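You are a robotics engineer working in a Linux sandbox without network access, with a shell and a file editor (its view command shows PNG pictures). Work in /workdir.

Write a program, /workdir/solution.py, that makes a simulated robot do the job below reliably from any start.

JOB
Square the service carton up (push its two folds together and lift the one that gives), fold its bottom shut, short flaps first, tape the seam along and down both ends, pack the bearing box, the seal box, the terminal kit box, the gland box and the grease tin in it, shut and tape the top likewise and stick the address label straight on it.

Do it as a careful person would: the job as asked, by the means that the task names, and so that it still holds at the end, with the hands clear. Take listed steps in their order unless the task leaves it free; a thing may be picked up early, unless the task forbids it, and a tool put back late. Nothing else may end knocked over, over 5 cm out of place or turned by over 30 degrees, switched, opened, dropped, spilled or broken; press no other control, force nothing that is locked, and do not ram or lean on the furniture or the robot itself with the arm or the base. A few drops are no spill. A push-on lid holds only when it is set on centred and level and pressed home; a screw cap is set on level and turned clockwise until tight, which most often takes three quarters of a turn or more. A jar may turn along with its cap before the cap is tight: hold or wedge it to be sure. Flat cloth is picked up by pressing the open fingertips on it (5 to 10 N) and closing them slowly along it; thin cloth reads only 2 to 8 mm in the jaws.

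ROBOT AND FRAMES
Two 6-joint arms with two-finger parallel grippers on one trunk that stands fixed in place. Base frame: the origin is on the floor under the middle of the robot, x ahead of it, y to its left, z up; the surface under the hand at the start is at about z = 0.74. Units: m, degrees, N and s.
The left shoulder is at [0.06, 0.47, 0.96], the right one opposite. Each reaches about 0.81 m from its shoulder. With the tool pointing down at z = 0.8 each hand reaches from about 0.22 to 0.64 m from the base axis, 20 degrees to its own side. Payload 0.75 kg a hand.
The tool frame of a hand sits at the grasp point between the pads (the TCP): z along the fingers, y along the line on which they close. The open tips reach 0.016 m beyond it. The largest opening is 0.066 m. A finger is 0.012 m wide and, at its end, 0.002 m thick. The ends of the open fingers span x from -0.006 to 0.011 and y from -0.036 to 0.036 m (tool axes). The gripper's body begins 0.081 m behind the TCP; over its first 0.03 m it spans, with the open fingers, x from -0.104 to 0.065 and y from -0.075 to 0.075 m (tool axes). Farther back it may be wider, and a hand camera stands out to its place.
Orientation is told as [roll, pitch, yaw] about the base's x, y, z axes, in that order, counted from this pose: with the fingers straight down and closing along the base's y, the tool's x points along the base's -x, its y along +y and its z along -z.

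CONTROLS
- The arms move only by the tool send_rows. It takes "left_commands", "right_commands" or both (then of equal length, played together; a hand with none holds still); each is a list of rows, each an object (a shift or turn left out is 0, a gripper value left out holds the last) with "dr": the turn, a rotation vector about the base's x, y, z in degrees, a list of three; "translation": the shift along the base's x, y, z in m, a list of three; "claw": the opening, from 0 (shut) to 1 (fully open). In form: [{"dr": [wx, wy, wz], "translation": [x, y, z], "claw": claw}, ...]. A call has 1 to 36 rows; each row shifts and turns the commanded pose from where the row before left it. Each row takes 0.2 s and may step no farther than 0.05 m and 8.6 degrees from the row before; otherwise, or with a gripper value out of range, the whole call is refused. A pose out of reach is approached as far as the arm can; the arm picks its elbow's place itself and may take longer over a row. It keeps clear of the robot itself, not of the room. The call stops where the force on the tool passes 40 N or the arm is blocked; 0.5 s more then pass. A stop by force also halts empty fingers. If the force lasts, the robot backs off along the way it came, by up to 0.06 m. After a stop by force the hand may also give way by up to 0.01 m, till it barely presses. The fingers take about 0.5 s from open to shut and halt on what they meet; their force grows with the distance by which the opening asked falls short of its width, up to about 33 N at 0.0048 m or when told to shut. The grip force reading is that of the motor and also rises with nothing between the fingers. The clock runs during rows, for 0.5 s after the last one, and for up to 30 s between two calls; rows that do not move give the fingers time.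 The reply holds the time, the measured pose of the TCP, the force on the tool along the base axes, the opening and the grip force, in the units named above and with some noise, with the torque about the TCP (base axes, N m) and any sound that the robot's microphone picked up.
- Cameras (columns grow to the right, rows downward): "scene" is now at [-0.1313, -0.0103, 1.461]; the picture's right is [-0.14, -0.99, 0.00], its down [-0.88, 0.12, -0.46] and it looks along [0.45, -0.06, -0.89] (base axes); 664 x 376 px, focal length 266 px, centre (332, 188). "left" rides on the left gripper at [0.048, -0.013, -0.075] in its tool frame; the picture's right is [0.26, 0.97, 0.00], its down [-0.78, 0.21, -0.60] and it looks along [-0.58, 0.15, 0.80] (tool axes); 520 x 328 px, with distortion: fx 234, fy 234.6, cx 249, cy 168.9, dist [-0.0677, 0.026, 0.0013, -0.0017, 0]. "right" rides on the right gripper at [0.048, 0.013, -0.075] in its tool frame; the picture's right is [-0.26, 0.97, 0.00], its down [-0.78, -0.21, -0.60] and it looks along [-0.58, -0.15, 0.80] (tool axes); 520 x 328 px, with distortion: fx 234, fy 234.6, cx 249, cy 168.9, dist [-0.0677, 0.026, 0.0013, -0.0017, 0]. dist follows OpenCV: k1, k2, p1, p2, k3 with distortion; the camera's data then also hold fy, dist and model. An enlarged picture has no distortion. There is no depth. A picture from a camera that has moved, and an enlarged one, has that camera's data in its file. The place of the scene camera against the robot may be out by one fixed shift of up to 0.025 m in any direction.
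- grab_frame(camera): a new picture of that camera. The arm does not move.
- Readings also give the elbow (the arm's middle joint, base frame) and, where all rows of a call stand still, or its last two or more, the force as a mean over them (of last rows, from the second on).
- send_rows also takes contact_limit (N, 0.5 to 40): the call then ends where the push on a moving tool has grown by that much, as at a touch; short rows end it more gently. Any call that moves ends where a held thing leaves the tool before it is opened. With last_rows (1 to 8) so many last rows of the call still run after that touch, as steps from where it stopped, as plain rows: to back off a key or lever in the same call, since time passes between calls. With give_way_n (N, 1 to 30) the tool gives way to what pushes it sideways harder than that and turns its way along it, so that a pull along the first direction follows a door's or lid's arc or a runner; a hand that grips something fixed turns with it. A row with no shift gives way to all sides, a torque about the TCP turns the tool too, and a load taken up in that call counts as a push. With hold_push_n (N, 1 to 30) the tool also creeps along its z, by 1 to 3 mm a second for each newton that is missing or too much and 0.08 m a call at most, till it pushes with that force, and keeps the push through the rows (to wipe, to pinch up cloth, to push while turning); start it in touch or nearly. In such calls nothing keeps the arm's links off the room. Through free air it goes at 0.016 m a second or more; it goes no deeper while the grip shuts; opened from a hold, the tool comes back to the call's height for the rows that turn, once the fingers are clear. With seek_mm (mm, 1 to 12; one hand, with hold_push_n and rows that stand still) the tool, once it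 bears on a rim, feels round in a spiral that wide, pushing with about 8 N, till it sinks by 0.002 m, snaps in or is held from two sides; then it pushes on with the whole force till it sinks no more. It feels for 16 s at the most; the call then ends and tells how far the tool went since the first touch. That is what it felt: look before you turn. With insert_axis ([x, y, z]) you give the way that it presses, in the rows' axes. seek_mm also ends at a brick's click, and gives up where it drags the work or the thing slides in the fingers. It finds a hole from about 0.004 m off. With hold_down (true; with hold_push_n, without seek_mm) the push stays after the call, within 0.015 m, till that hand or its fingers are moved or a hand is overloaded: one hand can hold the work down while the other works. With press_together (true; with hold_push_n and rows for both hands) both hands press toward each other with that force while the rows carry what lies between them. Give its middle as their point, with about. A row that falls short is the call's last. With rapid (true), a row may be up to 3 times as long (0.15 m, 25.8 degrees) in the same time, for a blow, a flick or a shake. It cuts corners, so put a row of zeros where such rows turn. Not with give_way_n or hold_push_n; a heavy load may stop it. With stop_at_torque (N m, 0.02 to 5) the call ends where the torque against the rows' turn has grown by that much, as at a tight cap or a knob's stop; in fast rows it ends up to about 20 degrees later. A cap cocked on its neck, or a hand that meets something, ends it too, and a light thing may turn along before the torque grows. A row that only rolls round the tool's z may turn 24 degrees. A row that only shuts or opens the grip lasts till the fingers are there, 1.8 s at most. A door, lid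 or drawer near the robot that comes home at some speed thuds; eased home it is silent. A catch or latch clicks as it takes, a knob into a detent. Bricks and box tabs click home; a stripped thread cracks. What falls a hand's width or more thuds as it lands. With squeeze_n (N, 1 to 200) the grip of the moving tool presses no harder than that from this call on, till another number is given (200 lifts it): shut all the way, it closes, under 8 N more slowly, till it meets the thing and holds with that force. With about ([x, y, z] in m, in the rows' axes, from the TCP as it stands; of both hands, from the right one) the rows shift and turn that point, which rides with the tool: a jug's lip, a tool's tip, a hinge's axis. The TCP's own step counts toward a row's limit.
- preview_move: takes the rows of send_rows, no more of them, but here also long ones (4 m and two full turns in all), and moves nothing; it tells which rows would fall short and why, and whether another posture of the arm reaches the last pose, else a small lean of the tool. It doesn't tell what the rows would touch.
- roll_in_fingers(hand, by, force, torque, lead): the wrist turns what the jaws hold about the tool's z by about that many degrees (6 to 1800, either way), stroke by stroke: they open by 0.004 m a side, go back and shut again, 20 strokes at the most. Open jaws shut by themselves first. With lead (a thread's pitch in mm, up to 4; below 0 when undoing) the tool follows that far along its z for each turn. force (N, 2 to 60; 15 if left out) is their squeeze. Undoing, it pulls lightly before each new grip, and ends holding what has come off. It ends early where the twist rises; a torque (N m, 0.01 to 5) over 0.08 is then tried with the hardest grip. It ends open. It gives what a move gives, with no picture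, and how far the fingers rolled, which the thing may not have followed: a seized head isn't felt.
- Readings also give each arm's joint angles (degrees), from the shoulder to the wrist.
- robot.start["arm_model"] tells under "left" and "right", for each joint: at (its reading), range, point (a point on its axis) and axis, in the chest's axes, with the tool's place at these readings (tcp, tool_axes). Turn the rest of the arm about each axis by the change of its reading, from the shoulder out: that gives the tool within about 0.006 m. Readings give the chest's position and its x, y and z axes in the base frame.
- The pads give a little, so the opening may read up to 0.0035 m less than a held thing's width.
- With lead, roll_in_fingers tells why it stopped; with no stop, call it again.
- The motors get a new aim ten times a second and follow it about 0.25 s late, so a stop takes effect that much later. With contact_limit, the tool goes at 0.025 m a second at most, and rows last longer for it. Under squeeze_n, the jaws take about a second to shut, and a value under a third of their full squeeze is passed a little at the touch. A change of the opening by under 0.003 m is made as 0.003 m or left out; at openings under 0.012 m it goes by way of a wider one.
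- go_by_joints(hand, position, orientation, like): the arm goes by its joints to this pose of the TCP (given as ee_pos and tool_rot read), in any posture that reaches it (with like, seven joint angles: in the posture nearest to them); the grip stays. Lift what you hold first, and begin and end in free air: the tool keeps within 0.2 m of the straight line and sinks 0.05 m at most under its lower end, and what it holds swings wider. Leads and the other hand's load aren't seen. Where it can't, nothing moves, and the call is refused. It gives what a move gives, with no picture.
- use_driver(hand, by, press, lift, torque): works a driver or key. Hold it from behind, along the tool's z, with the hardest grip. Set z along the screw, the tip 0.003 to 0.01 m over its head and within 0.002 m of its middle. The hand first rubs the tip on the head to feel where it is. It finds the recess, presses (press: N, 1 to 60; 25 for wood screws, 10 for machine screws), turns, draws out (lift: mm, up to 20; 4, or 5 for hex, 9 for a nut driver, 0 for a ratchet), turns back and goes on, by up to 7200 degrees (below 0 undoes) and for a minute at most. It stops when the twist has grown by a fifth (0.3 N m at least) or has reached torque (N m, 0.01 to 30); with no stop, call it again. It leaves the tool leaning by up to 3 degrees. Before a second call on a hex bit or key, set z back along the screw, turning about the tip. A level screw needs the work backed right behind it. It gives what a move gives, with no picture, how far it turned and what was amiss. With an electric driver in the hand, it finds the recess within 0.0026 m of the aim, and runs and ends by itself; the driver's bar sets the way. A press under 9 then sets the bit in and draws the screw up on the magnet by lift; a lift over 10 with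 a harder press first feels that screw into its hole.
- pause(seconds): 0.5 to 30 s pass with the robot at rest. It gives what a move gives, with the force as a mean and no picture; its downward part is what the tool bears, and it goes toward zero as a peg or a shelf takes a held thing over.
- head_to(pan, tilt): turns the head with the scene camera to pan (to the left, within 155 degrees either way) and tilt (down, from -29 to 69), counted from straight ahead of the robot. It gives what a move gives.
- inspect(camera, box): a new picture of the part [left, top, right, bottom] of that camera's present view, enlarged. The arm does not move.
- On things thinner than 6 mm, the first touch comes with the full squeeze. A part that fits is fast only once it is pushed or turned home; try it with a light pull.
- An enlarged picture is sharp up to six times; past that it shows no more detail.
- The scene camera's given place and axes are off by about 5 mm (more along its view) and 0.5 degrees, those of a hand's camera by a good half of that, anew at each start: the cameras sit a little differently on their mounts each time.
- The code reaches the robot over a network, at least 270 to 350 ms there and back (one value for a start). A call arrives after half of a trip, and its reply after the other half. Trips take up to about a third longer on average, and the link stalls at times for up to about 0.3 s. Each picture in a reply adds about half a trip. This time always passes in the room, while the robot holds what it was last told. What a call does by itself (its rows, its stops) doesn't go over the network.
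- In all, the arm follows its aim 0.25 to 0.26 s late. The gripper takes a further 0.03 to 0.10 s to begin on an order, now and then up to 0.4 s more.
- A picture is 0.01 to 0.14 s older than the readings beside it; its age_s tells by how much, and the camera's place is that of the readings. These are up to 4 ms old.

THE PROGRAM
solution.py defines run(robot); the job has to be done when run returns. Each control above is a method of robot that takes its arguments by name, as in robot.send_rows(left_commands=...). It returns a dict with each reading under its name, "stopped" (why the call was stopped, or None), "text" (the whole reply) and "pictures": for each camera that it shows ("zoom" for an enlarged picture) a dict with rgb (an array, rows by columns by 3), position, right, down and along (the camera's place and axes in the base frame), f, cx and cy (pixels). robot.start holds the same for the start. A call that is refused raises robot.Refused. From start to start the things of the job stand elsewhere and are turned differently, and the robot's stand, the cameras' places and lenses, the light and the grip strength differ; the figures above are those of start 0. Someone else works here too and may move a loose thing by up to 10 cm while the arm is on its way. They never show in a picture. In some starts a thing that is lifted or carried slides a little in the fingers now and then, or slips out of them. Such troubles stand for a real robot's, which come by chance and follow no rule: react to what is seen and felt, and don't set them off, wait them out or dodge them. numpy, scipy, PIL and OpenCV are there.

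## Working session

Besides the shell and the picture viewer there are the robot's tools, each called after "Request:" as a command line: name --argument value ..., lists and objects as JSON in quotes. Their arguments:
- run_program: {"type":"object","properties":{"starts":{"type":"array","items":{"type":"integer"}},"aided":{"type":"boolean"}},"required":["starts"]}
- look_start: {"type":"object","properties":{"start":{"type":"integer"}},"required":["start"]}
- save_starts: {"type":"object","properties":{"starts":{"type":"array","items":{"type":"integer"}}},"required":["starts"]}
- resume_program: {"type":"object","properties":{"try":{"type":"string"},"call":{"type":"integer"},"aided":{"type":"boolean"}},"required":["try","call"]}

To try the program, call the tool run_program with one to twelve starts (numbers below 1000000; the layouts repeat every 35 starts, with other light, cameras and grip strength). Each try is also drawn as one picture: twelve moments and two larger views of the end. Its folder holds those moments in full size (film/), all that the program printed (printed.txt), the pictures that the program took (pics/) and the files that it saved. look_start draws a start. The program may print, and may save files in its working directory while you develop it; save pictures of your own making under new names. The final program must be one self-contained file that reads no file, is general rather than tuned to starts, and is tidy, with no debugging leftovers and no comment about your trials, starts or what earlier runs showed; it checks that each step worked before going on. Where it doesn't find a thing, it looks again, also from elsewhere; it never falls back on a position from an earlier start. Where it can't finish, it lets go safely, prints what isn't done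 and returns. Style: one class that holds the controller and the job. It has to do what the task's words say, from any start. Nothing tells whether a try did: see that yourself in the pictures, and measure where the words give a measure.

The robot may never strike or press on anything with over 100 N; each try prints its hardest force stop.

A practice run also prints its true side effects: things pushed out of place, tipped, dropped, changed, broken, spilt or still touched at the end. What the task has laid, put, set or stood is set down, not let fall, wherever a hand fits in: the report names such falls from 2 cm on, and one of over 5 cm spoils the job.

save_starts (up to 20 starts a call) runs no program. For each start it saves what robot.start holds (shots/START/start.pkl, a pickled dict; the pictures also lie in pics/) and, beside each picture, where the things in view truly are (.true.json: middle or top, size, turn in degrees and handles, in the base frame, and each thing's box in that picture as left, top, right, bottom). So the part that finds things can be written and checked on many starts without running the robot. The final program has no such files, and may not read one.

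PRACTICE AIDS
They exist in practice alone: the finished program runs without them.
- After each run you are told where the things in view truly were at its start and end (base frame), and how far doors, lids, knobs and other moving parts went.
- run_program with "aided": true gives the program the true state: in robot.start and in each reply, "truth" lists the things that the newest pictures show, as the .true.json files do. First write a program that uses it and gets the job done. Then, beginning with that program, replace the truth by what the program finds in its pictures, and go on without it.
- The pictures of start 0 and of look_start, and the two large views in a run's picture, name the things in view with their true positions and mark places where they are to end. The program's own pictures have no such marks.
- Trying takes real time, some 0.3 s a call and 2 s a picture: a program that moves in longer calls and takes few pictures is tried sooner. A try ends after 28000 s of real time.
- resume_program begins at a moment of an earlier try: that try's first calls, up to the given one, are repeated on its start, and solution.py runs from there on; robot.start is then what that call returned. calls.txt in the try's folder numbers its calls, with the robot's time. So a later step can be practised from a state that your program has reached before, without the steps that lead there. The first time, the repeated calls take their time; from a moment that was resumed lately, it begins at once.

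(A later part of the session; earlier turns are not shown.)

```bash
cd /workdir; cat src/40_tape.py src/50_pack.py
```

```text
    # ---- The tape gun ----

    def with_gun(self, point, rotation, force=ZERO, part=ROLLER):
        """The right hand's waypoint that has a part of the gun at `point`."""
        origin, axes = self.gun_in_hand
        return at(point, rotation @ axes.T, force, origin + axes @ part)

    def gun_raising(self, lift=0.):
        """The gun's way from lying to upright. Its heel stays on the bench at first, or it would droop in the fingers."""
        heel, yaw = placed([GUN_HEEL], self.gun_place)[0], self.gun_place[2]
        upright = self.with_gun(vec(.43, -.38, BENCH + .08), gun_rotation(self.site[2], 75))
        return [self.with_gun(heel - X * pull + Z * lift * roll / 60, gun_rotation(yaw - turn, pitch, roll), part=GUN_HEEL)
                for pull, turn, pitch, roll in ((0, 0, 0, 10), (0, 0, 6, 20), (.01, 3, 11, 35), (.03, 8, 15, 48), (.05, 15, 20, 60))
                ] + [upright]

    def take_gun(self):
        """Takes it with the wrist bent back and the hand turned round, as only so no joint meets its end along the seam."""
        def over(place, height=.07):
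            return at(placed([GUN_GRIP], place)[0], gun_rotation(place[2], 0, 10) @ aim(180), offset=Z * height)

        self.flip_wrist(RIGHT)
        self.gun_place = self.reach_over(RIGHT, GUN, over)
        self.move(right=over(self.gun_place, .04), claw=.6)
        self.settle(RIGHT)
        self.move(right=over(self.gun_place, .001), speed=.05)
        self.settle(RIGHT)
        self.grip(0, RIGHT)
        self.note('gun gripped', self.opening(RIGHT), at=spot(self.gun_place))  #dev
        self.gun_in_hand = -aim(180) @ GUN_GRIP, aim(180)
        self.load[RIGHT] = 2, ZERO
        *on_bench, upright = self.gun_raising()
        self.move(right=on_bench, turning=25)
        self.load[RIGHT] = 3.9, vec(.078, -.018, 0)
        self.move(right=upright, turning=25, rest=3)
        self.measure_gun((.004, .001, .003, 2, 8, 2))

    def measure_gun(self, doubt=(.001, .0005, .001, .5, 3, 2)):
        """Sees how the gun sits in the fingers."""
        view, (point, rotation), (origin, axes) = self.look(RIGHT), self.pose(RIGHT), self.gun_in_hand

        def model(values):
            turned = axes @ spin(values[3:])
            self.gun_in_hand = origin + axes @ (GUN_GRIP + values[:3]) - turned @ GUN_GRIP, turned
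            return [point + (self.gun_in_hand[0] + part @ turned.T) @ rotation.T for part in GUN.outline], [view]

        values = fit_outline(model, np.zeros(6), vec(doubt), WARM, 45)
        shape, _ = model(values)
        self.working_point[RIGHT] = self.gun_in_hand[0] + self.gun_in_hand[1] @ ROLLER
        self.drawn('tape gun', [view], shape, values, confirmed(view, shape, WARM))  #dev

    def roller_push(self, way):
        """How hard the roller presses this way, from the torque on the wrist's last joint, which has little friction."""
        rotation, (weight, centre) = self.pose(RIGHT)[1], self.load[RIGHT]
        torque = self.reading['right_moment'] + np.cross(rotation @ centre, Z * weight)
        return torque @ rotation[:, 2] / (np.cross(way, rotation @ self.working_point[RIGHT]) @ rotation[:, 2])

    def put_gun_back(self):
        upright, *on_bench = self.gun_raising(.012)[::-1]
        self.move(right=[shifted(upright, Z * .1), upright], turning=25)
        self.move(right=on_bench[0], turning=25)
        self.load[RIGHT] = 2, ZERO
        self.move(right=on_bench[1:], turning=25)
        self.load[RIGHT], self.working_point[RIGHT] = (0, ZERO), ZERO
        self.shift(right=-Z * .005, speed=.03)
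        self.grip(.6, RIGHT)
        self.shift(right=-self.goal[RIGHT][1] @ Z * .08)
        self.flip_wrist(RIGHT)

    def tape_seam(self):
        """Rolls the tape up the far end, along the seam and down the near end, and cuts it there."""
        turn, end = rz(self.carton[2]), .124 + ROLLER_RADIUS

        def roller(u, height, pitch, force=ZERO, by=ZERO):
            point = spot(self.carton, self.rim + .002) + turn @ (vec(u, 0, height) + by)
            return self.with_gun(point, gun_rotation(self.carton[2], pitch), turn @ force)

        def roll(way, stations, force, depth=0., keep=True):
            """The gun yields in the fingers, so the depth that keeps the roller on a wall is felt on the way."""
            for station in stations:
                self.move(right=roller(*station, way * force, way * depth), speed=.03, turning=15, rows=3, rest=2)
                self.settle(RIGHT, rounds=1, along=(Y, Z) if way[0] else [Y])
                self.roller('roll', depth, self.roller_push(turn @ way))  #dev
                if keep:
                    depth = np.clip(depth + np.clip(force - self.roller_push(turn @ way), -2, 2) * .0025, -.01, .015)
            return depth

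        def round_edge(*stations):
            self.trim[RIGHT] = np.zeros(6)
            self.move(right=[roller(*station) for station in stations], speed=.03, turning=15, rest=2)
            self.measure_gun()
            self.move(right=roller(*stations[-1]))
            self.settle(RIGHT)
            self.roller('edge')  #dev

        def beside_seam(height, press=0.):
            return self.on_carton(vec(0, .06, self.rim + .002 + height), aim(-90, 45), -Z * press)

        self.move(right=[roller(.17, .03, 100, by=-Y * .16), roller(.17, 0, 105), roller(end + .012, -.05, 120)])
        round_edge((end + .006, -.052, 120))
        depth = roll(-X, [(end, height, 120) for height in (-.052, -.052, -.052, -.04, -.025, -.012)], 4.2)
        for height in np.arange(-.002, .03, .008):
            roll(-X, [(end, height, 118)], 4.2, depth, keep=False)
            if height > 0 and self.roller_push(turn @ -X) < 2.5:
                break
        round_edge((.112, max(height, .02), 110), (.108, .018, 105))
        roll(-Z, [(u, ROLLER_RADIUS, 100) for u in (.108, .085, .062, .04)], 6, keep=False)
        self.shift(left=Z * .025)
        self.move([shifted(self.goal[LEFT], turn @ vec(-.04, .09, .03)), beside_seam(.04), beside_seam(.012)])
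        self.move(beside_seam(0, 12), rows=4)
        self.note('side')  #dev
        self.measure_gun()
        roll(-Z, [(u, ROLLER_RADIUS, pitch) for u, pitch in
                  ((.01, 86), (-.02, 70), (-.05, 55), (-.08, 42), (-.1, 34), (-.116, 28))], 6, keep=False)
        round_edge((.008 - end, .016, 24), (-.007 - end, .008, 20), (-.007 - end, -.016, 18))
        depth = roll(X, [(-end, *station) for station in [(-.016, 18)] * 3 + [(-.026, 21), (-.036, 24), (-.046, 27)]], 4.2)
        roll(X, [(-end, -.044, pitch) for pitch in (36, 45, 53, 61)], 4, depth / 2, keep=False)
        self.move(right=roller(-end - .03, -.04, 55), speed=.03)
        self.roller('away')  #dev
        self.move(right=[roller(-end - .03, .04, 55), roller(-end, .04, 65, by=-Y * .16)])
        self.shift(left=Z * .05)
        self.park(LEFT)
        self.note('taped')  #dev

    # ---- Turning over and packing ----

    def turn_over(self):
        """Pinches the carton between one fingertip of each hand, turns it straight and rolls it over in two goes."""
        def pinching(place, height, roll, gap=0., push=13.):
            turn = rz(place[2])
            return [at(spot(place, height) + turn @ Y * SIDE[hand] * (.089 + gap),
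                       turn @ spin(Y * roll) @ aim(-90 * SIDE[hand], 52, -90 * SIDE[hand]),
                       turn @ Y * -SIDE[hand] * push * (gap == 0), vec(0, -SIDE[hand] * OPENING / 2, .016)) for hand in HANDS]

        def both(*stages, **options):
            self.move(*map(list, zip(*(pinching(*stage) for stage in stages))), **options)

        def carry(start, before, end, after, first, last):
            top = max(before, after) + .01 + (last - first) * .0006
            self.travel(*pinching(start, .23, first, .03), claw=1)
            both((start, before, first, .02), speed=.1)
            self.settle(*HANDS)
            both((start, before, first, 0, 0), (start, before, first), rows=4, speed=.04)
            self.note('pinched', self.carton_point(LEFT, vec(0, -.033, .016)), self.carton_point(RIGHT, vec(0, .033, .016)))  #dev
            both((start, top, first), (end, top, first), speed=.06, turning=20)
            self.note('lifted')  #dev
            both(*((end, top, roll) for roll in np.linspace(first, last, 10)), turning=20)
            self.note('rolled')  #dev
            both((end, after + .012, last), speed=.06)
            both((end, after - .003, last), speed=.02)
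            self.note('down')  #dev
            both((end, after, last, 0, 0), (end, after + .005, last, .02), (end, .23, last * .5, .03), rows=3, speed=.1)

        self.find_standing(90, 90, 3)
        square = SITE * (1, 1, 0)
        carry(self.carton, .123, square, .123, 0, 0)
        carry(square, .123, square + X * .027, .124, -48, 42)
        carry(square, .124, square, RIM_ON_FLAPS / 2, -48, 42)
        self.carton, self.rim = square, RIM_ON_BOTTOM
        self.find_standing(0, 0, 6)

    def by_flap(self, hand, angle=0., radius=.059, press=0.):
        """The waypoint from which a hand grips the long top flap on its side."""
        rotation = spin(X * SIDE[hand] * angle) @ aim(0, 20 * (hand == LEFT))
        return shifted(self.on_flap(Y * SIDE[hand], angle, rotation, radius, 0, aside=X * -.02 * SIDE[hand]), force=-Z * press)

    def take_long_flaps(self, front):
        self.travel(self.by_flap(LEFT, 0, .12), shifted(self.by_flap(RIGHT, front, .12), Z * abs(front) * .001), claw=.6)
        self.move(right=self.by_flap(RIGHT, front, .12))
        self.settle(*HANDS)
        self.move(self.by_flap(LEFT), self.by_flap(RIGHT, front), speed=.06)
        self.settle(*HANDS)
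        self.grip(0, *HANDS)
        self.note('gripped', self.opening(LEFT), self.opening(RIGHT))  #dev

    def slide_to(self, place):
        start = self.carton
        stages = []
        for share in np.linspace(0, 1, 9)[1:]:
            self.carton = start + (place - start) * share
            stages.append([self.by_flap(hand) for hand in HANDS])
        self.move(*map(list, zip(*stages)), speed=.04, turning=15)
        self.note('slid')  #dev

    def bend_front_flap(self, angles, seconds):
        self.move(self.by_flap(LEFT, press=4), [self.by_flap(RIGHT, angle) for angle in angles], turning=20)
        self.call('pause', seconds=seconds)
        self.note('bent')  #dev

    def leave_long_flaps(self, front=0, hands=HANDS):
        angles = {LEFT: 0, RIGHT: front}
        self.move(**{hand: self.by_flap(hand, angles[hand]) for hand in hands}, turning=20)
        self.grip(.6, *hands)
        self.move(**{hand: self.by_flap(hand, angles[hand], .12) for hand in hands}, speed=.1)
        self.shift(**{hand: Z * abs(angles[hand]) * .001 for hand in hands})

    def find_open(self, hands=HANDS):
        return self.find_carton(lambda flaps: standing_carton(self.rim, flaps), (0, 0, AJAR, 0), [8] * 4, hands)

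    def open_front_flap(self):
        """Slides the carton to where the left hand reaches all of it, and bends the front flap out of that hand's way.

        The right hand keeps its hold on that flap, to steady the carton.
        """
        self.survey(LEFT, [])
        self.survey(RIGHT, [])
        outline = block(np.linspace(-.124, .124, 9), np.linspace(-.13, .089, 8), [0])
        place = self.free_place(vec(.35, -.01, 25), outline, .025, self.obstacles.values(),
                                (np.arange(0, .05, .01), np.arange(-.05, .08, .01)))
        self.log('packing site', place)  #dev
        self.take_long_flaps(0)
        self.slide_to(place)
        self.bend_front_flap(np.arange(0, -76, -15), 10)
        self.bend_front_flap([AJAR], 1)
        self.leave_long_flaps(hands=[LEFT])
        self.settle(RIGHT)

    def above(self, hand, waypoint):
        """Over a waypoint, high enough to clear the carton, and as much nearer to the shoulder as that takes."""
        raised = shifted(waypoint, Z * (.97 - lowest(waypoint)))
        inward = unit((shoulder(hand) - raised[0]) * (1, 1, 0))
        return next(pose for pose in (shifted(raised, inward * step / 100) for step in range(40)) if stretch(hand, pose) < .55)

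    def in_the_way(self, item):
        return [obstacle for name, obstacle in self.obstacles.items() if name != item.name] + [
            (self.carton, vec(.248, .178, .187)), (moved(self.carton, y=-.12), vec(.24, .06, .165))]

    def grasp_pose(self, item, place, grasp, back=0.):
        heading = rz(place[2] + grasp.turn)
        return at(spot(place, item.size[2] - .013 - abs(grasp.roll) * .0002) + heading @ X * grasp.slide,
                  heading @ rz(grasp.skew) @ spin(X * grasp.roll) @ aim(0, grasp.lean), offset=TIP + Z * back)

    def best_grasp(self, hand, item, leans, askew):
        """The reachable grasp with most room for the hand, and that room."""
        place, obstacles, points = self.places[item.name], self.in_the_way(item), hand_points(item.size[0] + .01)
        turns = range(90, 450, 15 if item is TIN else 90 if item is BEARINGS else 180)
        options = [(-1, 0, None)]
        for grasp in map(Grasp._make, product(turns, leans, *[(-20, 0, 20) if askew else [0]] * 2, (-.012, 0, .012) if askew else [0])):
            poses = [self.grasp_pose(item, place, grasp, back) for back in (0, .045)]
            way = poses + [self.above(hand, poses[1])]
            if all(self.reachable(hand, pose) for pose in way) and np.ptp([self.joints(hand, pose) for pose in way], 0).max() < 80:
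                cloud = np.concatenate([pose[0] + points @ pose[1].T for pose in poses])
                room = min(clearance(cloud, obstacles), cloud[:, 2].min() - BENCH, .01)
                strain = (abs(grasp.lean - leans[0]) / 2 + abs(grasp.skew) + 2 * abs(grasp.roll) + abs(grasp.slide) * 1000
                          + abs(self.joints(hand, poses[0])[5]) / 30)
                options.append((room - strain / 10000, room, grasp))
        return max(options)[1:]

    def pick_up(self, hand, item, grasp):
        """Gives the height at which the hand has lifted the item."""
        place, width = self.places[item.name], item.size[0]
        hover = self.grasp_pose(item, place, grasp, .045)
        self.travel(**{hand: self.above(hand, hover)}, claw=1)
        self.move(**{hand: hover}, rest=3)
        place, match = self.locate_print(self.look(hand), item, place)
        self.log('over', item.name, grasp, place, match, self.thing(item.name))  #dev
        if match < .7:
            raise Trouble(f'the {item.name} is not where it was')
        self.working_point[hand] = TIP
        self.move(**{hand: self.grasp_pose(item, place, grasp, .024)}, speed=.06,
                  claw=1 if grasp.skew or grasp.roll else min(1, (width + .012) / OPENING))
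        self.settle(hand)
        self.move(**{hand: self.grasp_pose(item, place, grasp)}, speed=.04)
        self.settle(hand, rounds=1)
        self.grip(0, hand)
        self.note('gripped', self.opening(hand), at=spot(place), radius=.1)  #dev
        if abs(self.opening(hand) - width + .001) > .005:
            raise Trouble(f'the {item.name} is not in the fingers')
        point, rotation = self.grasp_pose(item, place, grasp._replace(skew=0))[:2]
        self.in_hand = (spot(place, item.size[2]) - point) @ rotation, rotation.T @ rz(place[2])
        self.load[hand] = 1, ZERO
        self.shift(**{hand: Z * .05}, speed=.06)
        self.move(**{hand: self.above(hand, self.goal[hand])})

    def measure_held(self, hand, item):
        """Sees how the item sits in the fingers."""
        view, (point, rotation), (origin, axes) = self.look(hand), self.pose(hand), self.in_hand

        def held(values):
            return values[:3] + spin(values[3:]) @ origin, spin(values[3:]) @ axes

        values, match = fit_print(view, item, lambda values: (point + rotation @ held(values)[0], rotation @ held(values)[1]),
                                  vec(.004, .002, .003, 4, 6, 3))
        self.log('held', values, match, self.opening(hand), self.thing(item.name))  #dev
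        if match > .7:
            self.in_hand = held(values)
        elif self.opening(hand) < item.size[0] - .01:
            raise Trouble(f'the {item.name} has slipped out of the fingers')

    def set_down(self, hand, item, route):
        """Lowers the item along the route until it is borne, and lets go of it."""
        self.move(**{hand: route}, speed=.08)
        self.settle(hand)
        self.shift(**{hand: -Z * .012}, speed=.04)
        self.settle(hand, rounds=1, along=(X, Y))
        self.load[hand] = 0, ZERO
        self.feel(hand, step=.003, lag=.003)
        self.grip(min(1, (item.size[0] + .01) / OPENING), hand)
        self.note('set', at=self.goal[hand][0], radius=.12)  #dev

    def bring_nearer(self, hand, item):
        """Moves an item that the hand cannot take as it has to go into the carton to a better place."""
        room, grasp = self.best_grasp(hand, item, (20, 10, 0, 30, 40, 50), True)
        if grasp is None:
            raise Trouble(f'the {item.name} is out of reach')
        place = self.free_place(vec(.44, .28 * SIDE[hand], 0), drum(0, 0, .04, [0]), .04, self.in_the_way(item),
                                (np.arange(self.site[0] - .49, .07, .02), np.arange(-.16, .21, .02)))
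        self.pick_up(hand, item, grasp)
        rotation = rz(bearing(spot(place) - shoulder(hand))) @ spin(X * grasp.roll / 2) @ aim(0, grasp.lean)
        over = at(spot(place, item.size[2] + .025), rotation, offset=self.in_hand[0])
        self.travel(**{hand: self.above(hand, over)})
        self.set_down(hand, item, [over])
        self.move(**{hand: [shifted(self.goal[hand], Z * .04), self.above(hand, over)]})

    def pack(self, hand, item, u, w, heading, lean):
        """Puts an item on the carton's floor, with the fingers set so that the hand fits in, and gives the way out."""
        def over(height, more_lean=0.):
            return self.on_carton(vec(u, w, FLOOR + item.size[2] + height), aim(heading, lean + more_lean), offset=self.in_hand[0])

        for _ in range(3):
            self.survey(hand, [item])
            room, grasp = self.best_grasp(hand, item, lean + vec(0, -5, 5, -10, 10), False)
            self.log('room', room, grasp)  #dev
            if grasp and room > .003:
                break
            self.bring_nearer(hand, item)
        else:
            raise Trouble(f'there is no room to take the {item.name}')
        self.find_open([LEFT] if hand == LEFT else HANDS)
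        self.pick_up(hand, item, grasp)
        top = self.above(hand, over(.1, 8))
        self.travel(**{hand: top}, rest=3)
        self.measure_held(hand, item)
        self.set_down(hand, item, [over(.15, 5), over(.1), over(.022)])
        self.packed.append(item.name)
        del self.obstacles[item.name]
        return [over(.1), over(.15, 5), top]

    def pack_bearings(self):
        """They go to the back, to leave room in front, and the hand can only push them there."""
        def tips(w, height, lean):
            return self.on_carton(vec(.042, w, height), aim(-90, lean))

        self.pack(LEFT, BEARINGS, .042, -.022, -90, 16)
        self.shift(left=Z * .028, speed=.06)
        self.move(tips(-.066, .058, 25), claw=0, speed=.06)
        self.settle(LEFT)
        self.move([tips(-.066, .027, 25), tips(-.03, .027, 16), tips(-.002, .027, 7)], speed=.03)
        self.note('pushed', self.thing(BEARINGS.name), radius=.12)  #dev
        self.move([tips(-.035, .04, 17), tips(-.04, .15, 22), self.above(LEFT, tips(-.04, .15, 28))], speed=.08)

    def pack_seals(self):
        """They are low enough for the short flap to pass over them, so the back of a finger pushes them to the end."""
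        def tips(u, height, push=0.):
            return self.on_carton(vec(u, -.042, height), aim(-90, 20), -X * push)

        way_out = self.pack(LEFT, SEALS, -.028, -.036, -90, 21)
        self.shift(left=Z * .026, speed=.06)
        self.move(tips(.036, .046), claw=1, speed=.06)
        self.settle(LEFT)
        self.move([tips(.036, .02), tips(-.03, .022, 1), tips(-.037, .022, 2)], speed=.03)
        self.note('pushed', self.thing(SEALS.name), radius=.12)  #dev
        self.move([tips(-.02, .04)] + way_out, speed=.08)

    def pack_terminals(self):
        self.move(self.pack(LEFT, TERMINALS, -.02, -.04, -90, 21), speed=.08)

    def pack_glands(self):
        self.move(self.pack(LEFT, GLANDS, .042, -.044, -90, 22), speed=.08)

    def pack_tin(self):
        self.leave_long_flaps(AJAR, [RIGHT])
        self.move(right=self.pack(RIGHT, TIN, -.021, .04, 110, 36), speed=.08)
```

```bash
cd /workdir; cat src/60_close.py src/70_label.py src/90_run.py; cat dev/wrap.py dev/go.py dev/build.sh dev/ed.py dev/last.sh
```

```text
    # ---- Closing and labelling ----

    def close_front_flap(self):
        """Turns the carton to where both hands reach its short flaps, and bends the front flap upright again."""
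        self.take_long_flaps(self.find_open()[2])
        self.bend_front_flap((-30, -15, 0), 1)
        self.slide_to(self.site + TOP_SITE)
        self.bend_front_flap((10, 20), 2)
        self.leave_long_flaps()
        self.find_standing(0, 0, 6)

    def fold_short_top_flaps(self):
        self.fold_short_flaps(146)
        self.find_standing(90, 0, 5)

    def turn_back(self):
        self.take_long_flaps(0)
        self.slide_to(self.site)
        self.leave_long_flaps()
        self.find_standing(90, 0, 5)

    def by_label(self, point, yaw, lean, skew):
        """The left hand's waypoint that has the label's near end between its fingertips, the label pointing along `yaw`."""
        rotation = aim(yaw, lean, -90)
        return at(point, spin(rotation[:, 1] * skew) @ rotation)

    def label_grasp(self, place):
        """The lean and skew that have room at the feeder and can also lay the label on the carton."""
        obstacles = [obstacle for name, obstacle in self.obstacles.items() if name != LABEL.name]
        options, points = [(-1, None)], hand_points(.035)
        for lean, skew in product((70, 60, 80, 50), range(-45, 46, 15)):
            way = [self.by_label(spot(moved(place, y=y), FEEDER[2] + up), place[2] + 90, lean, skew)
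                   for y, up in ((-.075, 0), (-PINCH, 0), (-.09, .08), (-.015, .12))]
            way += [self.by_label(spot(moved(self.carton, -PINCH, LABEL_W), up), self.carton[2], laying, skew)
                    for up, laying in ((.2, 70), (.11, 50))]
            if all(self.reachable(LEFT, pose) for pose in way):
                cloud = np.concatenate([pose[0] + points @ pose[1].T for pose in way[:2]])
                room = min(clearance(cloud, obstacles + [(self.carton, vec(.248, .178, self.rim))]), cloud[:, 2].min() - BENCH, .015)
                options.append((room - (abs(lean - 68) + abs(skew)) / 10000, (lean, skew)))
        self.log('label grasp', *max(options))  #dev
        if max(options)[0] < -.005:
            raise Trouble('there is no room to take the label')
        return max(options)[1]

    def take_label(self):
        """Pinches the end that overhangs the feeder, and peels the label off."""
        def pinch(y, up=0.):
            return self.by_label(spot(moved(place, y=y), FEEDER[2] + .001 + up), place[2] + 90, lean, self.label_skew)

        self.find_standing(90, 90, 3)
        self.survey(LEFT, [LABEL])
        place = self.places[LABEL.name]
        self.travel(facing(LEFT, spot(place + (vec(.2, .4, 0) - place) * .3, .25), spot(place, FEEDER[2])), rest=3)
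        place, match = self.locate_print(self.look(LEFT), LABEL, place)
        self.log('label', place, match, self.thing(LABEL.name))  #dev
        if match < .75:
            raise Trouble('the label is not where it was')
        self.flip_wrist(LEFT)
        lean, self.label_skew = self.label_grasp(place)
        self.working_point[LEFT] = TIP
        self.travel(pinch(-.09, .08), claw=.5)
        self.move(pinch(-.075))
        self.settle(LEFT)
        self.move(pinch(-PINCH), speed=.04)
        self.settle(LEFT)
        self.grip(0, LEFT)
        self.note('pinched', self.thing(LABEL.name), at=spot(place, .08), radius=.1)  #dev
        self.move([pinch(.027 - PINCH, .063), pinch(.027 - PINCH, .12)], speed=.03)
        self.note('peeled', self.thing(LABEL.name), at=spot(place, .15), radius=.12)  #dev

    def stick_label(self):
        """The left hand lays it down from its far end, and the right one presses it on all over."""
        def holding(u, up, lean):
            return self.by_label(spot(moved(self.carton, u - PINCH, w), self.rim + .002 + up), self.carton[2] + turn,
                                 lean, self.label_skew)

        def pressing(u, across, up=0.):
            return self.on_carton(vec(u, LABEL_W + across, self.rim + .002 + up), aim(90, 20, 90), -Z * 5 * (up == 0))

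        def dab(*us):
            self.move(right=[pressing(u, across * (-1) ** i, up) for i, u in enumerate(us)
                             for across in (-.028, -.01, .01, .028) for up in (.012, 0, 0, .012)], speed=.04, rows=2)

        w, turn = LABEL_W, 0
        middle = spot(moved(self.carton, 0, w), self.rim + .06)
        self.travel(holding(.014, .085, 70), facing(RIGHT, middle + rz(self.carton[2]) @ vec(.03, -.13, .14), middle), rest=3)
        self.settle(LEFT)
        view, (point, rotation) = self.look(RIGHT), self.pose(LEFT)

        def hanging(values):
            axes = rz(self.carton[2]) @ spin(Y * (40 + values[3])) @ spin(vec(values[4], 0, 0)) @ rz(values[5] - 90)
            return point + rotation @ TIP + values[:3] + axes @ Y * PINCH, axes

        values, match = fit_print(view, LABEL, hanging, vec(.004, .004, .004, 8, 4, 4))
        self.log('hanging', values, match, self.thing(LABEL.name), hanging(values)[0])  #dev
        if match < .45:
            raise Trouble('the label is not in the fingers')
        if abs(values[5]) > 4:
            turn, w = -values[5], w - values[:3] @ rz(self.carton[2]) @ Y - PINCH * np.radians(-values[5])
        self.move([holding(.014, .05, 70), holding(.004, .025, 60), holding(0, .009, 50)], speed=.025)
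        self.note('laid', self.thing(LABEL.name), radius=.12)  #dev
        self.travel(right=pressing(.047, 0, .04), claw=0)
        self.move(right=pressing(.047, 0, .012))
        self.settle(RIGHT)
        dab(.047, .028)
        self.move(right=[pressing(.028, 0, .012), pressing(.028, 0)], speed=.04, rows=2)
        self.note('rubbed', self.thing(LABEL.name), radius=.12)  #dev
        self.grip(.2, LEFT)
        self.move([holding(-.03, .011, 50), holding(-.06, .03, 50)], speed=.02)
        self.note('left', self.thing(LABEL.name), radius=.12)  #dev
        self.move(holding(-.06, .1, 50))
        self.flip_wrist(LEFT)
        self.move(right=pressing(.028, 0, .012), speed=.04)
        dab(.01, -.01, -.028, -.047)
        self.shift(right=Z * .06)
        self.find_standing(90, 90, 3)
        place, match = self.locate_print(self.look(RIGHT), LABEL._replace(size=LABEL.size * (1, 1, 0) + Z * (self.rim + .002)),
                                         moved(self.carton, 0, LABEL_W) - Z * 90)
        self.note('stuck', place, match, self.thing(LABEL.name), radius=.12)  #dev

    # ---- The job ----

    def steps(self):
        return [('find the carton', self.calibrate),
                ('square the carton up', self.square_up),
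                ('stand it bottom up', self.stand_up),
                ('fold the short bottom flaps', self.fold_short_bottom_flaps),
                ('turn it lengthwise', self.turn_lengthwise),
                ('fold the long bottom flaps', self.fold_long_flaps),
                ('hold the bottom shut', self.hold_flaps),
                ('take the tape gun', self.take_gun),
                ('tape the bottom', self.tape_seam),
                ('put the tape gun back', self.put_gun_back),
                ('turn the carton over', self.turn_over),
                ('open it', self.open_front_flap),
                ('pack the bearing box', self.pack_bearings),
                ('pack the seal box', self.pack_seals),
                ('pack the terminal kit box', self.pack_terminals),
                ('pack the gland box', self.pack_glands),
                ('pack the grease tin', self.pack_tin),
                ('bend the front flap up again', self.close_front_flap),
                ('fold the short top flaps', self.fold_short_top_flaps),
                ('turn the carton back', self.turn_back),
                ('fold the long top flaps', self.fold_long_flaps),
                ('hold the top shut', self.hold_flaps),
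                ('take the tape gun again', self.take_gun),
                ('tape the top', self.tape_seam),
                ('put the tape gun back again', self.put_gun_back),
                ('take the label', self.take_label),
                ('stick the label on', self.stick_label)]


import sys; sys.path.insert(0,'/workdir/dev')
import harness, pickle, os, time, traceback
np.set_printoptions(precision=3,suppress=True,linewidth=250)
def fmt(a):
    if isinstance(a,dict): return ' '.join(f'{k}:{fmt(v)}' for k,v in a.items())
    if isinstance(a,(np.ndarray,list,tuple)): return '['+' '.join(fmt(x) for x in np.ravel(a))+']'
    if isinstance(a,(float,np.floating)): return f'{a*1e3:.0f}m' if 0<abs(a)<1.3 and a!=1 else f'{a:.1f}'.replace('.0','')
    return str(a)
class Dev(Packer):
    out=None; truth={}; pictures=True; folder='.'
    def log(s,*a):
        if Dev.out and s.robot.n>=s.robot._quiet: print(f'[{s.robot.n}]',*map(fmt,a),file=Dev.out,flush=True)
    def call(s,control,**kw):
        r=Packer.call(s,control,**kw)
        for t in r.get('truth') or []: Dev.truth[t['name'].replace('service carton','c').strip()]=t
        if r.get('heard'): s.log('heard',r['heard'])
        if r['stopped'] or 'out of reach' in r['text']: s.log('STOP',r['stopped'],[l for l in r['text'].split('\n') if 'reach' in l or 'clear' in l][:2])
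        return r
    def state(s):
        o=[]; T=Dev.truth
        if 'c' in T:
            c=T['c']; up=c['tilt']>45 and 'c inside' in T
            o.append(fmt(vec(*(T['c inside']['top'] if up else c['centre']),(T['c inside'] if up else c)['yaw'],c['tilt'])))
        return ' '.join(o+sorted(''.join(w[0] for w in n.split()[1:3])+f"={t['now']:.0f}" for n,t in T.items() if n.startswith('c ') and 'now' in t and n not in('c back wall','c left wall') and abs(t['now'])>1))
    def note(s,*a,picture=True,at=None,radius=.22):
        if picture and Dev.pictures: s.zoom(spot(s.carton,.1) if at is None else at,radius)
        s.log(*a,'| lag',*[' '.join('%.0f'%x for x in s.lag(h)*1e3)+';' for h in HANDS],*(['|',s.state()] if picture else []))
    def thing(s,name):
        t=Dev.truth.get(name) or Dev.truth.get('red '+name); return t and vec(*t['centre'],t['yaw'],t['tilt'])
    def drawn(s,name,views,shape,*a):
        s.log(name,*a,'|',s.state() if name=='carton' else s.thing(name))
        if not Dev.out or s.robot.n<s.robot._quiet: return
        ims=[]
        for v in views:
            im=np.nan_to_num(v['rgb'])[:,:,::-1].astype('u1').copy(); px=project(v,np.concatenate(shape))
            for rim in silhouette(px,shape,im.shape[:2])[1]: cv2.polylines(im,[(px[rim]*16).astype('i4')],True,(255,0,255),1,cv2.LINE_AA,4)
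            ims.append(cv2.resize(im,(int(im.shape[1]*328/im.shape[0]),328)))
        cv2.imwrite(f"{Dev.folder}/fit_{s.robot.n:04d}_{name.split()[0]}.png",np.hstack(ims))
def drive(robot,replay=None,first=0,upto=0,last=99,quiet=None):
    "first: step to begin with, from the checkpoint of the try 'replay'; calls up to 'upto' are replayed"
    R=harness.Rec(robot,replay,upto); R._quiet=upto if quiet is None else quiet; s=Dev(R)
    if replay:
        d=harness.rundir(replay); ck=pickle.load(open(d+'/check.pkl','rb')); n,state,Dev.truth=pickle.loads(ck[first]); s.__dict__.update(state); R.n=n
        ck={k:v for k,v in ck.items() if k<=first}
        for e in R._log[1:n+1]: R._w(e)
    else: ck={}
    drive.R=R; drive.s=s; steps=s.steps()
    s.bend={h:int(s.bend[h]) for h in HANDS}
    for i,(name,step) in list(enumerate(steps))+[(len(steps),('end',None))]:
        if i<first: continue
        ck[i]=pickle.dumps((R.n,{k:v for k,v in s.__dict__.items() if k!='robot'},Dev.truth))
        if robot: pickle.dump(ck,open('check.pkl','wb'))
        if i>last or not step: break
        s.log('STEP',i,name,'t',s.reading['t'])
        try: step()
        except Trouble as e:
            s.log('TROUBLE',e,traceback.format_exc().split('\n')[3:12:2] if 0 else [f.lineno for f in traceback.extract_tb(e.__traceback__)]); print('TROUBLE',name,e)
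            if robot: s.snap('scene')
            return
    s.log('END t',s.reading['t'])
def rollernote(s,*a,picture=True):
    "roller in carton axes: by the program, by the truth"
    turn=rz(s.carton[2]); p,R=s.pose(RIGHT); o,A=s.gun_in_hand; G=R@A; mine=(p+R@(o+A@ROLLER)-spot(s.carton,s.rim))@turn
    keep=s.reading['right_moment']
    if picture: s.zoom(p+R@(o+A@vec(-.08,.02,.029)),.14)
    s.reading['right_moment']=keep
    t=Dev.truth.get('red tape gun'); g=turn.T@G; out=['mine',mine,'p%.0f'%np.degrees(np.arctan2(-g[2,0],g[0,0]))]
    if picture and t:
        C=vec(t['centre']); d=vec(t['handles'][0])-C; c=Dev.truth.get('c inside') or {'top':s.carton,'yaw':s.carton[2]}; e=d@turn; pitch=np.degrees(np.arctan2(e[2],-e[0]))+10.3
        gy=np.cross(G[:,2],-unit(d)); gy=unit(gy*.984-unit(d)*.178); r=(C-1.51*d-.0767*gy-vec(*c['top'][:2],BENCH+s.rim))@rz(s.carton[2]+wrap(c['yaw']-s.carton[2],180))
        out+=['true',r,'p%.0f'%pitch,vec(*c['top'][:2],c['yaw'])]
    s.log(*a,*out,'lag',s.lag(RIGHT)@turn,'F%.0f'%np.linalg.norm(s.reading['right_ft_force']),'op%.1f'%(s.opening(RIGHT)*1e3))
Dev.roller=rollernote
"""go.py [try first_step [max_call]] [-l last_step] [-x extra.py]: writes solution.py; with a try, finds the call to resume from."""
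import sys,os,subprocess
sys.path.insert(0,'/workdir/dev'); import harness
a=sys.argv[1:]; opt=lambda k,d:(a.pop(a.index(k)+1),a.remove(k))[0] if k in a else d
last=int(opt('-l',99)); extra=opt('-x',None); show=opt('-s',None)
subprocess.run('/workdir/dev/build.sh'); src=open('/workdir/dev/job.py').read()+open('/workdir/dev/wrap.py').read()+(open(extra).read() if extra else '')
rep=None; first=upto=0
if a:
    rep=os.path.basename(harness.rundir(a[0])); first=int(a[1]); g={'__name__':'x'}; exec(compile(src,'solution','exec'),g)
    if show: g['Dev'].out=sys.stdout; g['Dev'].folder='/workdir/dev/fits'; os.makedirs('/workdir/dev/fits',exist_ok=True)
    try: g['drive'](None,rep,first,int(a[2]) if len(a)>2 else 10**9,last,quiet=int(show or 0)); upto=g['drive'].R.n
    except harness.Mismatch as m: upto=m.args[0]; print(m.args)
    except AttributeError as e:
        if 'NoneType' not in str(e): raise
        upto=int(a[2])
    print('resume',rep,upto)
else: compile(src,'solution','exec')
if not show: open('/workdir/solution.py','w').write(src+f"\n\ndef run(robot):\n    Dev.out=open('dbg.txt','w'); drive(robot,{rep!r},{first},{upto},{last})\n")
#!/bin/bash
cat /workdir/src/*.py > /workdir/dev/job.py
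"sub(a,b): replaces a unique text in src/*.py; between(a,b,new): from a up to b. Failures are reported, the rest goes on."
import glob
def _file(a,files):
    hit=[f for f in files or sorted(glob.glob('/workdir/src/*.py')) if a in open(f).read()]
    if len(hit)!=1 or open(hit[0]).read().count(a)!=1: print('FAILED',len(hit),repr(a[:90])); return None
    return hit[0]
def sub(a,b,f=None):
    f=_file(a,f and [f])
    if f: s=open(f).read(); open(f,'w').write(s.replace(a,b))
def between(a,b,new,f=None):
    f=_file(a,f and [f])
    if f: s=open(f).read(); i=s.index(a); j=s.index(b,i) if b else len(s); open(f,'w').write(s[:i]+new+s[j:])
#!/bin/bash
# last.sh [npics] [cols] [scale] [lines] [try]: the newest try's log, and a montage of its last pictures
d=$(ls -d /workdir/runs/${5}*/ | sort -V | tail -1); echo $d
tail -n ${4:-40} $d/dbg.txt | cut -c1-260
[ "${1:-6}" != 0 ] && python3 /workdir/dev/mont.py /workdir/dev/v.png ${2:-3} ${3:-0.8} $(ls $d/pics/*.png | sort -V | tail -${1:-6})
true
```

```bash
cd /workdir; cat dev/dry.py dev/laydb.py dev/synth.py dev/t_site.py dev/t_lay.py dev/t_edge.py
```

```text
"""Kinematic dry run: every step on a robot that follows exactly, over all known layouts; reports reach and joint margins."""
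import sys,glob,json,subprocess; sys.path.insert(0,'/workdir/dev'); subprocess.run('/workdir/dev/build.sh')
from job import *
np.set_printoptions(precision=3,suppress=True,linewidth=250)
import pickle
def layouts():
    out={}
    for s in range(25):
        T={}
        for f in glob.glob(f'/workdir/shots/{s}/pics/*.true.json'):
            j=json.load(open(f))
            for t in (j if isinstance(j,list) else j.get('things',j.get('truth'))): T[t['name']]=t
        if 'service carton' not in T and 'service carton inside' in T:
            t=T['service carton inside']; T['service carton']=dict(centre=vec(t['top'])+rz(t['yaw'])@Y*.045,yaw=t['yaw'])
        out[s]=T
    return out
import job
job.fit_print=lambda *a:(np.zeros(6),1)
class Dry(Packer):
    def __init__(s,T):
        class R: start={h+k:v for h in HANDS for k,v in(('_ee_pos',[.3,.3*SIDE[h],1.05]),('_tool_rot',[0,0,0]))}
        Packer.__init__(s,R); s.T=T; s.seen={}; s.step=''; s.pushed=dict.fromkeys(HANDS,ZERO); s.jaws=dict.fromkeys(HANDS,.066)
    def log(s,*a,**k):
        if a[0] in('packing site','site','label grasp') or a[0]=='room' and (not a[2] or a[1]<.004): print(' ',s.n,s.step,*a)
    def note(s,*a,**k): pass
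    drawn=roller=note
    def measure_gun(s,*a): pass
    def roller_push(s,w): return 2
    def reach_over(s,hand,thing,wp):
        p=s.where(thing); s.travel(**{hand:wp(p)}); return p
    def where(s,thing):
        if thing is GUN:
            r=np.random.default_rng(s.n); yaw=r.uniform(-18,28); g=vec(r.uniform(.38,.53),r.uniform(-.52,-.36)); return vec(*(g-(rz(yaw)@GUN_GRIP)[:2]),yaw)
        t=s.T[thing.name]; return vec(*t['centre'][:2],t['yaw'])
    def call(s,*a,**k): return {}
    def pose(s,h): return s.goal[h][:2]
    def opening(s,h): return s.item.size[0] if s.step.startswith('pack') else .004
    def lead(s,h,w,way):
        q=s.joints(h,w); m=np.minimum(q-JOINT_LOW,JOINT_HIGH-q); m[4]=min(m[4],abs(q[4])); r=s.seen.setdefault((s.step,h),[0,999,0,0]); r[0]=max(r[0],stretch(h,w))
        if np.isnan(q).any(): raise Trouble(f'{h} out of reach {w[0]} {stretch(h,w):.3f}')
        if m.min()<r[1]: r[1:3]=m.min(),(m.argmin()+1)*np.sign(q[m.argmin()]-60)
        r[3]=max(r[3],(w[0]+HULL@w[1].T)[:,0].max()); return w[:2]
    def survey(s,hand,wanted):
        s.park(hand)
        for it in ([TIN] if hand==RIGHT else BOXES+[LABEL]):
            if it.name in s.packed: continue
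            p=s.places.setdefault(it.name,s.where(it)); s.obstacles[it.name]=(moved(p,y=.026),FEEDER) if it is LABEL else (p,it.size)
        if 'parcel tape roll' in s.T and s.T['parcel tape roll']['centre'][1]>0: s.obstacles['roll']=s.where(SPARE_ROLL._replace(name='parcel tape roll')),vec(.1,.1,.048)
    def look(s,c): return None
    def locate_print(s,v,it,p): s.item=it; return p,1
    def measure_held(s,*a): pass
    def thing(s,n): return None
    def set_down(s,hand,item,route):
        Packer.set_down(s,hand,item,route); p,R=s.goal[hand][:2]; o,A=s.in_hand; s.places[item.name]=vec(*(p+R@o)[:2],bearing((R@A)[:,0]))
    def send(s,ticks,claws,options):
        for h,st in ticks[-1].items(): s.goal[h],s.last_way[h],s.command[h]=st
    def settle(s,*a,**k): pass
    def feel(s,*a,**k): pass
    def find_carton(s,shape,guess,doubt,hands=HANDS): s.park(*hands); return vec(guess)
    def find_flat(s): t=s.T['service carton']; return vec(*t['centre'][:2],t['yaw'])
    def snap(s,*a): return None
    def zoom_box(s,*a): return None
    def fit_errors(s,p,v): return p,[1]
    def lag(s,h): return rz(s.carton[2])@X*-.007 if s.step.startswith('square') else ZERO
if __name__=='__main__':
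    import importlib,os
    if os.path.exists('/workdir/dev/dry_more.py'): exec(open('/workdir/dev/dry_more.py').read())
    worst={}; only=[int(x) for x in sys.argv[2:]]; first=int(sys.argv[1]) if len(sys.argv)>1 else 0
    for n,T in layouts().items():
        if 'service carton' not in T or (only and n not in only): continue
        s=Dry(T); s.n=n
        for i,(name,step) in enumerate(s.steps()):
            s.step=name
            try: step()
            except Trouble as e:
                import traceback; print(n,name,e,[f.lineno for f in traceback.extract_tb(e.__traceback__)][1:3]); break
        names=[x[0] for x in s.steps()]
        for k,r in s.seen.items():
            if names.index(k[0])<first: continue
            w=worst.setdefault(k,[(0,),(999,),(0,)]); w[0]=max(w[0],(round(r[0],3),n)); w[1]=min(w[1],(round(r[1]),int(r[2]),n)); w[2]=max(w[2],(round(r[3],2),n))
    for k,w in worst.items(): print(f'{k[0]:32}{k[1]:6}','stretch %.3f (%d)'%w[0],'margin %d q%d (%d)'%w[1],'x %.2f (%d)'%w[2])
"Collects the true layouts (after calibration) from all tries' checkpoints into dev/layouts.pkl"
import glob,pickle,os,re,sys
f='/workdir/dev/layouts.pkl'; db=pickle.load(open(f,'rb')) if os.path.exists(f) else {}
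for d in sorted(glob.glob('/workdir/runs/*/check.pkl')):
    t,n=map(int,re.search(r'(\d+)_start(\d+)',d).groups()); n%=35
    if n in db or t<86: continue
    try: ck=pickle.load(open(d,'rb')); T=pickle.loads(ck[1])[2]
    except Exception as e: continue
    if 'red tape gun' in T and 'c' in T: db[n]=T
pickle.dump(db,open(f,'wb')); print(sorted(db))
"Layouts as name -> place; real ones from layouts.pkl, synthetic ones mixed from them."
import sys,pickle; sys.path.insert(0,'/workdir/dev')
from job import *
ITEMS=BOXES+[TIN]
def obstacles(L):
    o={i.name:(L[i.name],i.size,.0255*(i is TIN)) for i in ITEMS}
    o['feeder']=(moved(L['address label'],y=.026),FEEDER); g=L['tape gun']
    o['gun roll']=(moved(g,-.105,.06),vec(.11,.11,.058),.055); o['gun']=(moved(g,-.142,.02),vec(.31,.05,.055))
    o['poster']=(L['poster'],vec(.42,.193,.135),0,1.43); o['platform']=(ZERO,vec(.36,1.6,.093))
    for k,d in(('roll l',(.05,.48,0)),('roll r',(.01,-.65,0))): o[k]=(L['nominal']+d,vec(.108,.108,.048),.054)
    return o
def real():
    out={}
    for n,T in sorted(pickle.load(open('/workdir/dev/layouts.pkl','rb')).items()):
        P=lambda k:vec(*T[k]['centre'][:2],T[k].get('yaw',0)); r=P('parcel tape roll')*(1,1,0); nom=r-(.05,.48,0) if r[1]>0 else r+(-.01,.65,0)
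        L={i.name:P(i.name) for i in ITEMS+[LABEL]}; L.update({'nominal':nom,'c':P('c'),'tape gun':moved(P('red tape gun'),.142,-.051),'poster':P('leaflet') if 'leaflet' in T else nom+(.399,-.105,-90)}); out[n]=L
    return out
def ring(o):
    p,s=o[:2]; pts=drum(0,0,s[0]/2,[0]) if len(o)>2 and o[2] else block(np.linspace(-.5,.5,9)*s[0],np.linspace(-.5,.5,9)*s[1],[0]); return placed([pts],p)[0]
def synthetic(seed):
    r=np.random.default_rng(seed); U=r.uniform; nom=vec(r.choice([.39,.44,.49]),r.choice([-.065,-.015,.035,.085,.135]),0); J=lambda a:vec(U(-.06,.06),U(-.04,.04),U(-a,a))
    R=list(real().values())
    while True:
        L={'nominal':nom,'c':nom+(0,0,-90)+J(15),'tape gun':moved(nom+(.03,-.42,10)+J(25)*(.9,.9,1),.142,-.051),'address label':nom+(.14,.24,-90)+J(30)*(1,2.2,1),'poster':nom+(.36,-.1,-90)+J(17)*(1.1,2.5,1)}
        for i in ITEMS: L[i.name]=vec(5,5,0)
        o=obstacles(L); o['c']=(moved(L['c'],.085),vec(.413,.274,.012)); names=['c','feeder','gun roll','gun','poster']
        ok=lambda k,others:clearance(ring(o[k]),[o[j] for j in others if j!=k and not(k[:3]==j[:3]=='gun')])>.004
        if not all(ok(k,names+['roll l','roll r']) for k in names): continue
        for i in ITEMS:
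            for _ in range(200):
                L[i.name]=nom+(vec(U(-.145,-.01),U(-.39,-.32),0) if i is TIN else vec(U(-.16,.15 if r.random()<.35 else .03),U(.09,.41),U(0,360))); o[i.name]=(L[i.name],i.size,.0255*(i is TIN))
                if ok(i.name,names+['roll l']): break
            names.append(i.name)
        return L
import sys; sys.path.insert(0,'/workdir/dev')
from dry import *
import synth
GUNPTS=np.concatenate(GUN.outline+[drum(0,0,.012,(.003,.055))])
class Chk(Dry):
    def lead(s,h,w,way):
        out=Dry.lead(s,h,w,way); pts=w[0]+HP@w[1].T
        if h==RIGHT and s.load[h][0]>3: pts=np.r_[pts,w[0]+(s.gun_in_hand[0]+GUNPTS@s.gun_in_hand[1].T)@w[1].T]
        s.cloud.append(pts); return out
HP=hand_points(.05)
T=layouts()[21]
for x,y,yaw in [(.39,-.05,-25),(.35,-.05,-25),(.36,0,-25),(.36,-.1,-25),(.41,-.05,-25),(.41,0,-25),(.39,-.1,-25),(.39,0,-35),(.41,0,-35),(.36,0,-35),(.36,-.03,-40)]:
    s=Chk(T); s.n=21; s.site=vec(x,y,yaw); row=[]
    for name,rim,fs in (('short',.187,[s.fold_short_bottom_flaps,s.turn_lengthwise]),('long',.187,[s.fold_long_flaps,s.hold_flaps]),('tape',.187,[s.take_gun,s.tape_seam,s.put_gun_back]),('longT',.104,[s.fold_long_flaps,s.hold_flaps]),('tapeT',.104,[s.take_gun,s.tape_seam,s.put_gun_back])):
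        s.carton=s.site+(-.025,.015,-90-yaw) if name=='short' else s.site; s.rim=rim
        try:
            for f in fs:
                s.step=name if f.__name__ not in('take_gun','put_gun_back') else 'x'; s.cloud=[]; f()
                if s.step==name: C=np.concatenate(s.cloud)
        except Trouble as e: row.append(name+' FAIL'); s.bend=dict.fromkeys(HANDS,1); continue
        a=[s.seen[name,h] for h in HANDS]; near=np.abs(C[:,1]+.1)<.25
        row.append(f"{name} {a[0][0]:.2f} {a[1][0]:.2f} m{min(a[0][1],a[1][1]):.0f}"+(f" pl{clearance(C,[(ZERO,vec(.36,1.6,.093))])*1e3:.0f} foot{(C[near,0]-(C[near,2]-BENCH)/1.43).max():.2f}" if name[-1]=='T' or name=='tape' else ''))
    print(x,y,yaw,'|',' | '.join(row))
import sys; sys.path.insert(0,'/workdir/dev')
from dry import *
LT=layouts(); db=pickle.load(open('dev/layouts.pkl','rb'))
print({k:(v.get('size')) for k,v in db[1].items() if not k.startswith('c')})
tiles=[]
for n,T in sorted(db.items()):
    im=np.full((330,620,3),255,'u1'); px=lambda p:(np.c_[310-p[:,1]*450,330-(p[:,0]-.12)*450]).astype('i4')
    def poly(p,c): cv2.polylines(im,[cv2.convexHull(px(p))],True,c,1,cv2.LINE_AA)
    poly(block((0,.18),(-.7,.7),[0]),(0,0,0))
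    for k,t in T.items():
        if 'centre' not in t: continue
        P=vec(*t['centre'][:2],t.get('yaw',0))
        if k=='c': [poly(p,(0,120,200)) for p in placed(flat_carton(),P)]
        elif k=='red tape gun': [poly(p,(0,0,255)) for p in placed(GUN.outline+[drum(0,0,.012,[0])],moved(P,.142,-.051))]
        elif not k.startswith('c') and 'size' in t: s=vec(t['size'])/2; poly(placed([drum(0,0,s[0],[0]) if 'tin' in k or 'roll' in k else block((-s[0],s[0]),(-s[1],s[1]),[0])],P)[0],(0,150,0) if 'box' in k or 'tin' in k else (200,0,0))
    poly(placed([block((-.124,.124),(-.089,.089),[0])],SITE)[0],(200,200,200)); cv2.putText(im,str(n),(5,25),0,.8,(0,0,0),2); tiles.append(im)
while len(tiles)%3: tiles.append(tiles[0]*0+255)
cv2.imwrite('dev/v.png',np.vstack([np.hstack(tiles[i:i+3]) for i in range(0,len(tiles),3)]))
import sys,glob,re; sys.path.insert(0,'/workdir/dev')
from dry import *
import synth
R=synth.real(); done=set()
for f in sorted(glob.glob('runs/08[6]*/check.pkl')+glob.glob('runs/094*/check.pkl')):
    n=int(re.search(r'start(\d+)',f)[1])
    if n in done: continue
    try: st=pickle.loads(pickle.load(open(f,'rb'))[1])[1]
    except Exception: continue
    done.add(n); s=Dry({}); s.__dict__.update(st); v=s.corrected(s.overview)
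    xs=np.arange(.37,.19,-.004); c=sample(v['rgb'],project(v,block(xs,np.arange(-.55,.55,.01),[BENCH]).reshape(len(xs),-1,3)))
    light=np.percentile(c.mean(2),60,axis=1); light/=light[0]
    print(n,'%.3f'%(R[n]['nominal'][0]-.195),'%.3f'%xs[np.argmax(light<.85)],' '.join('%d'%(x*100) for x in light[12:42:2]))
```

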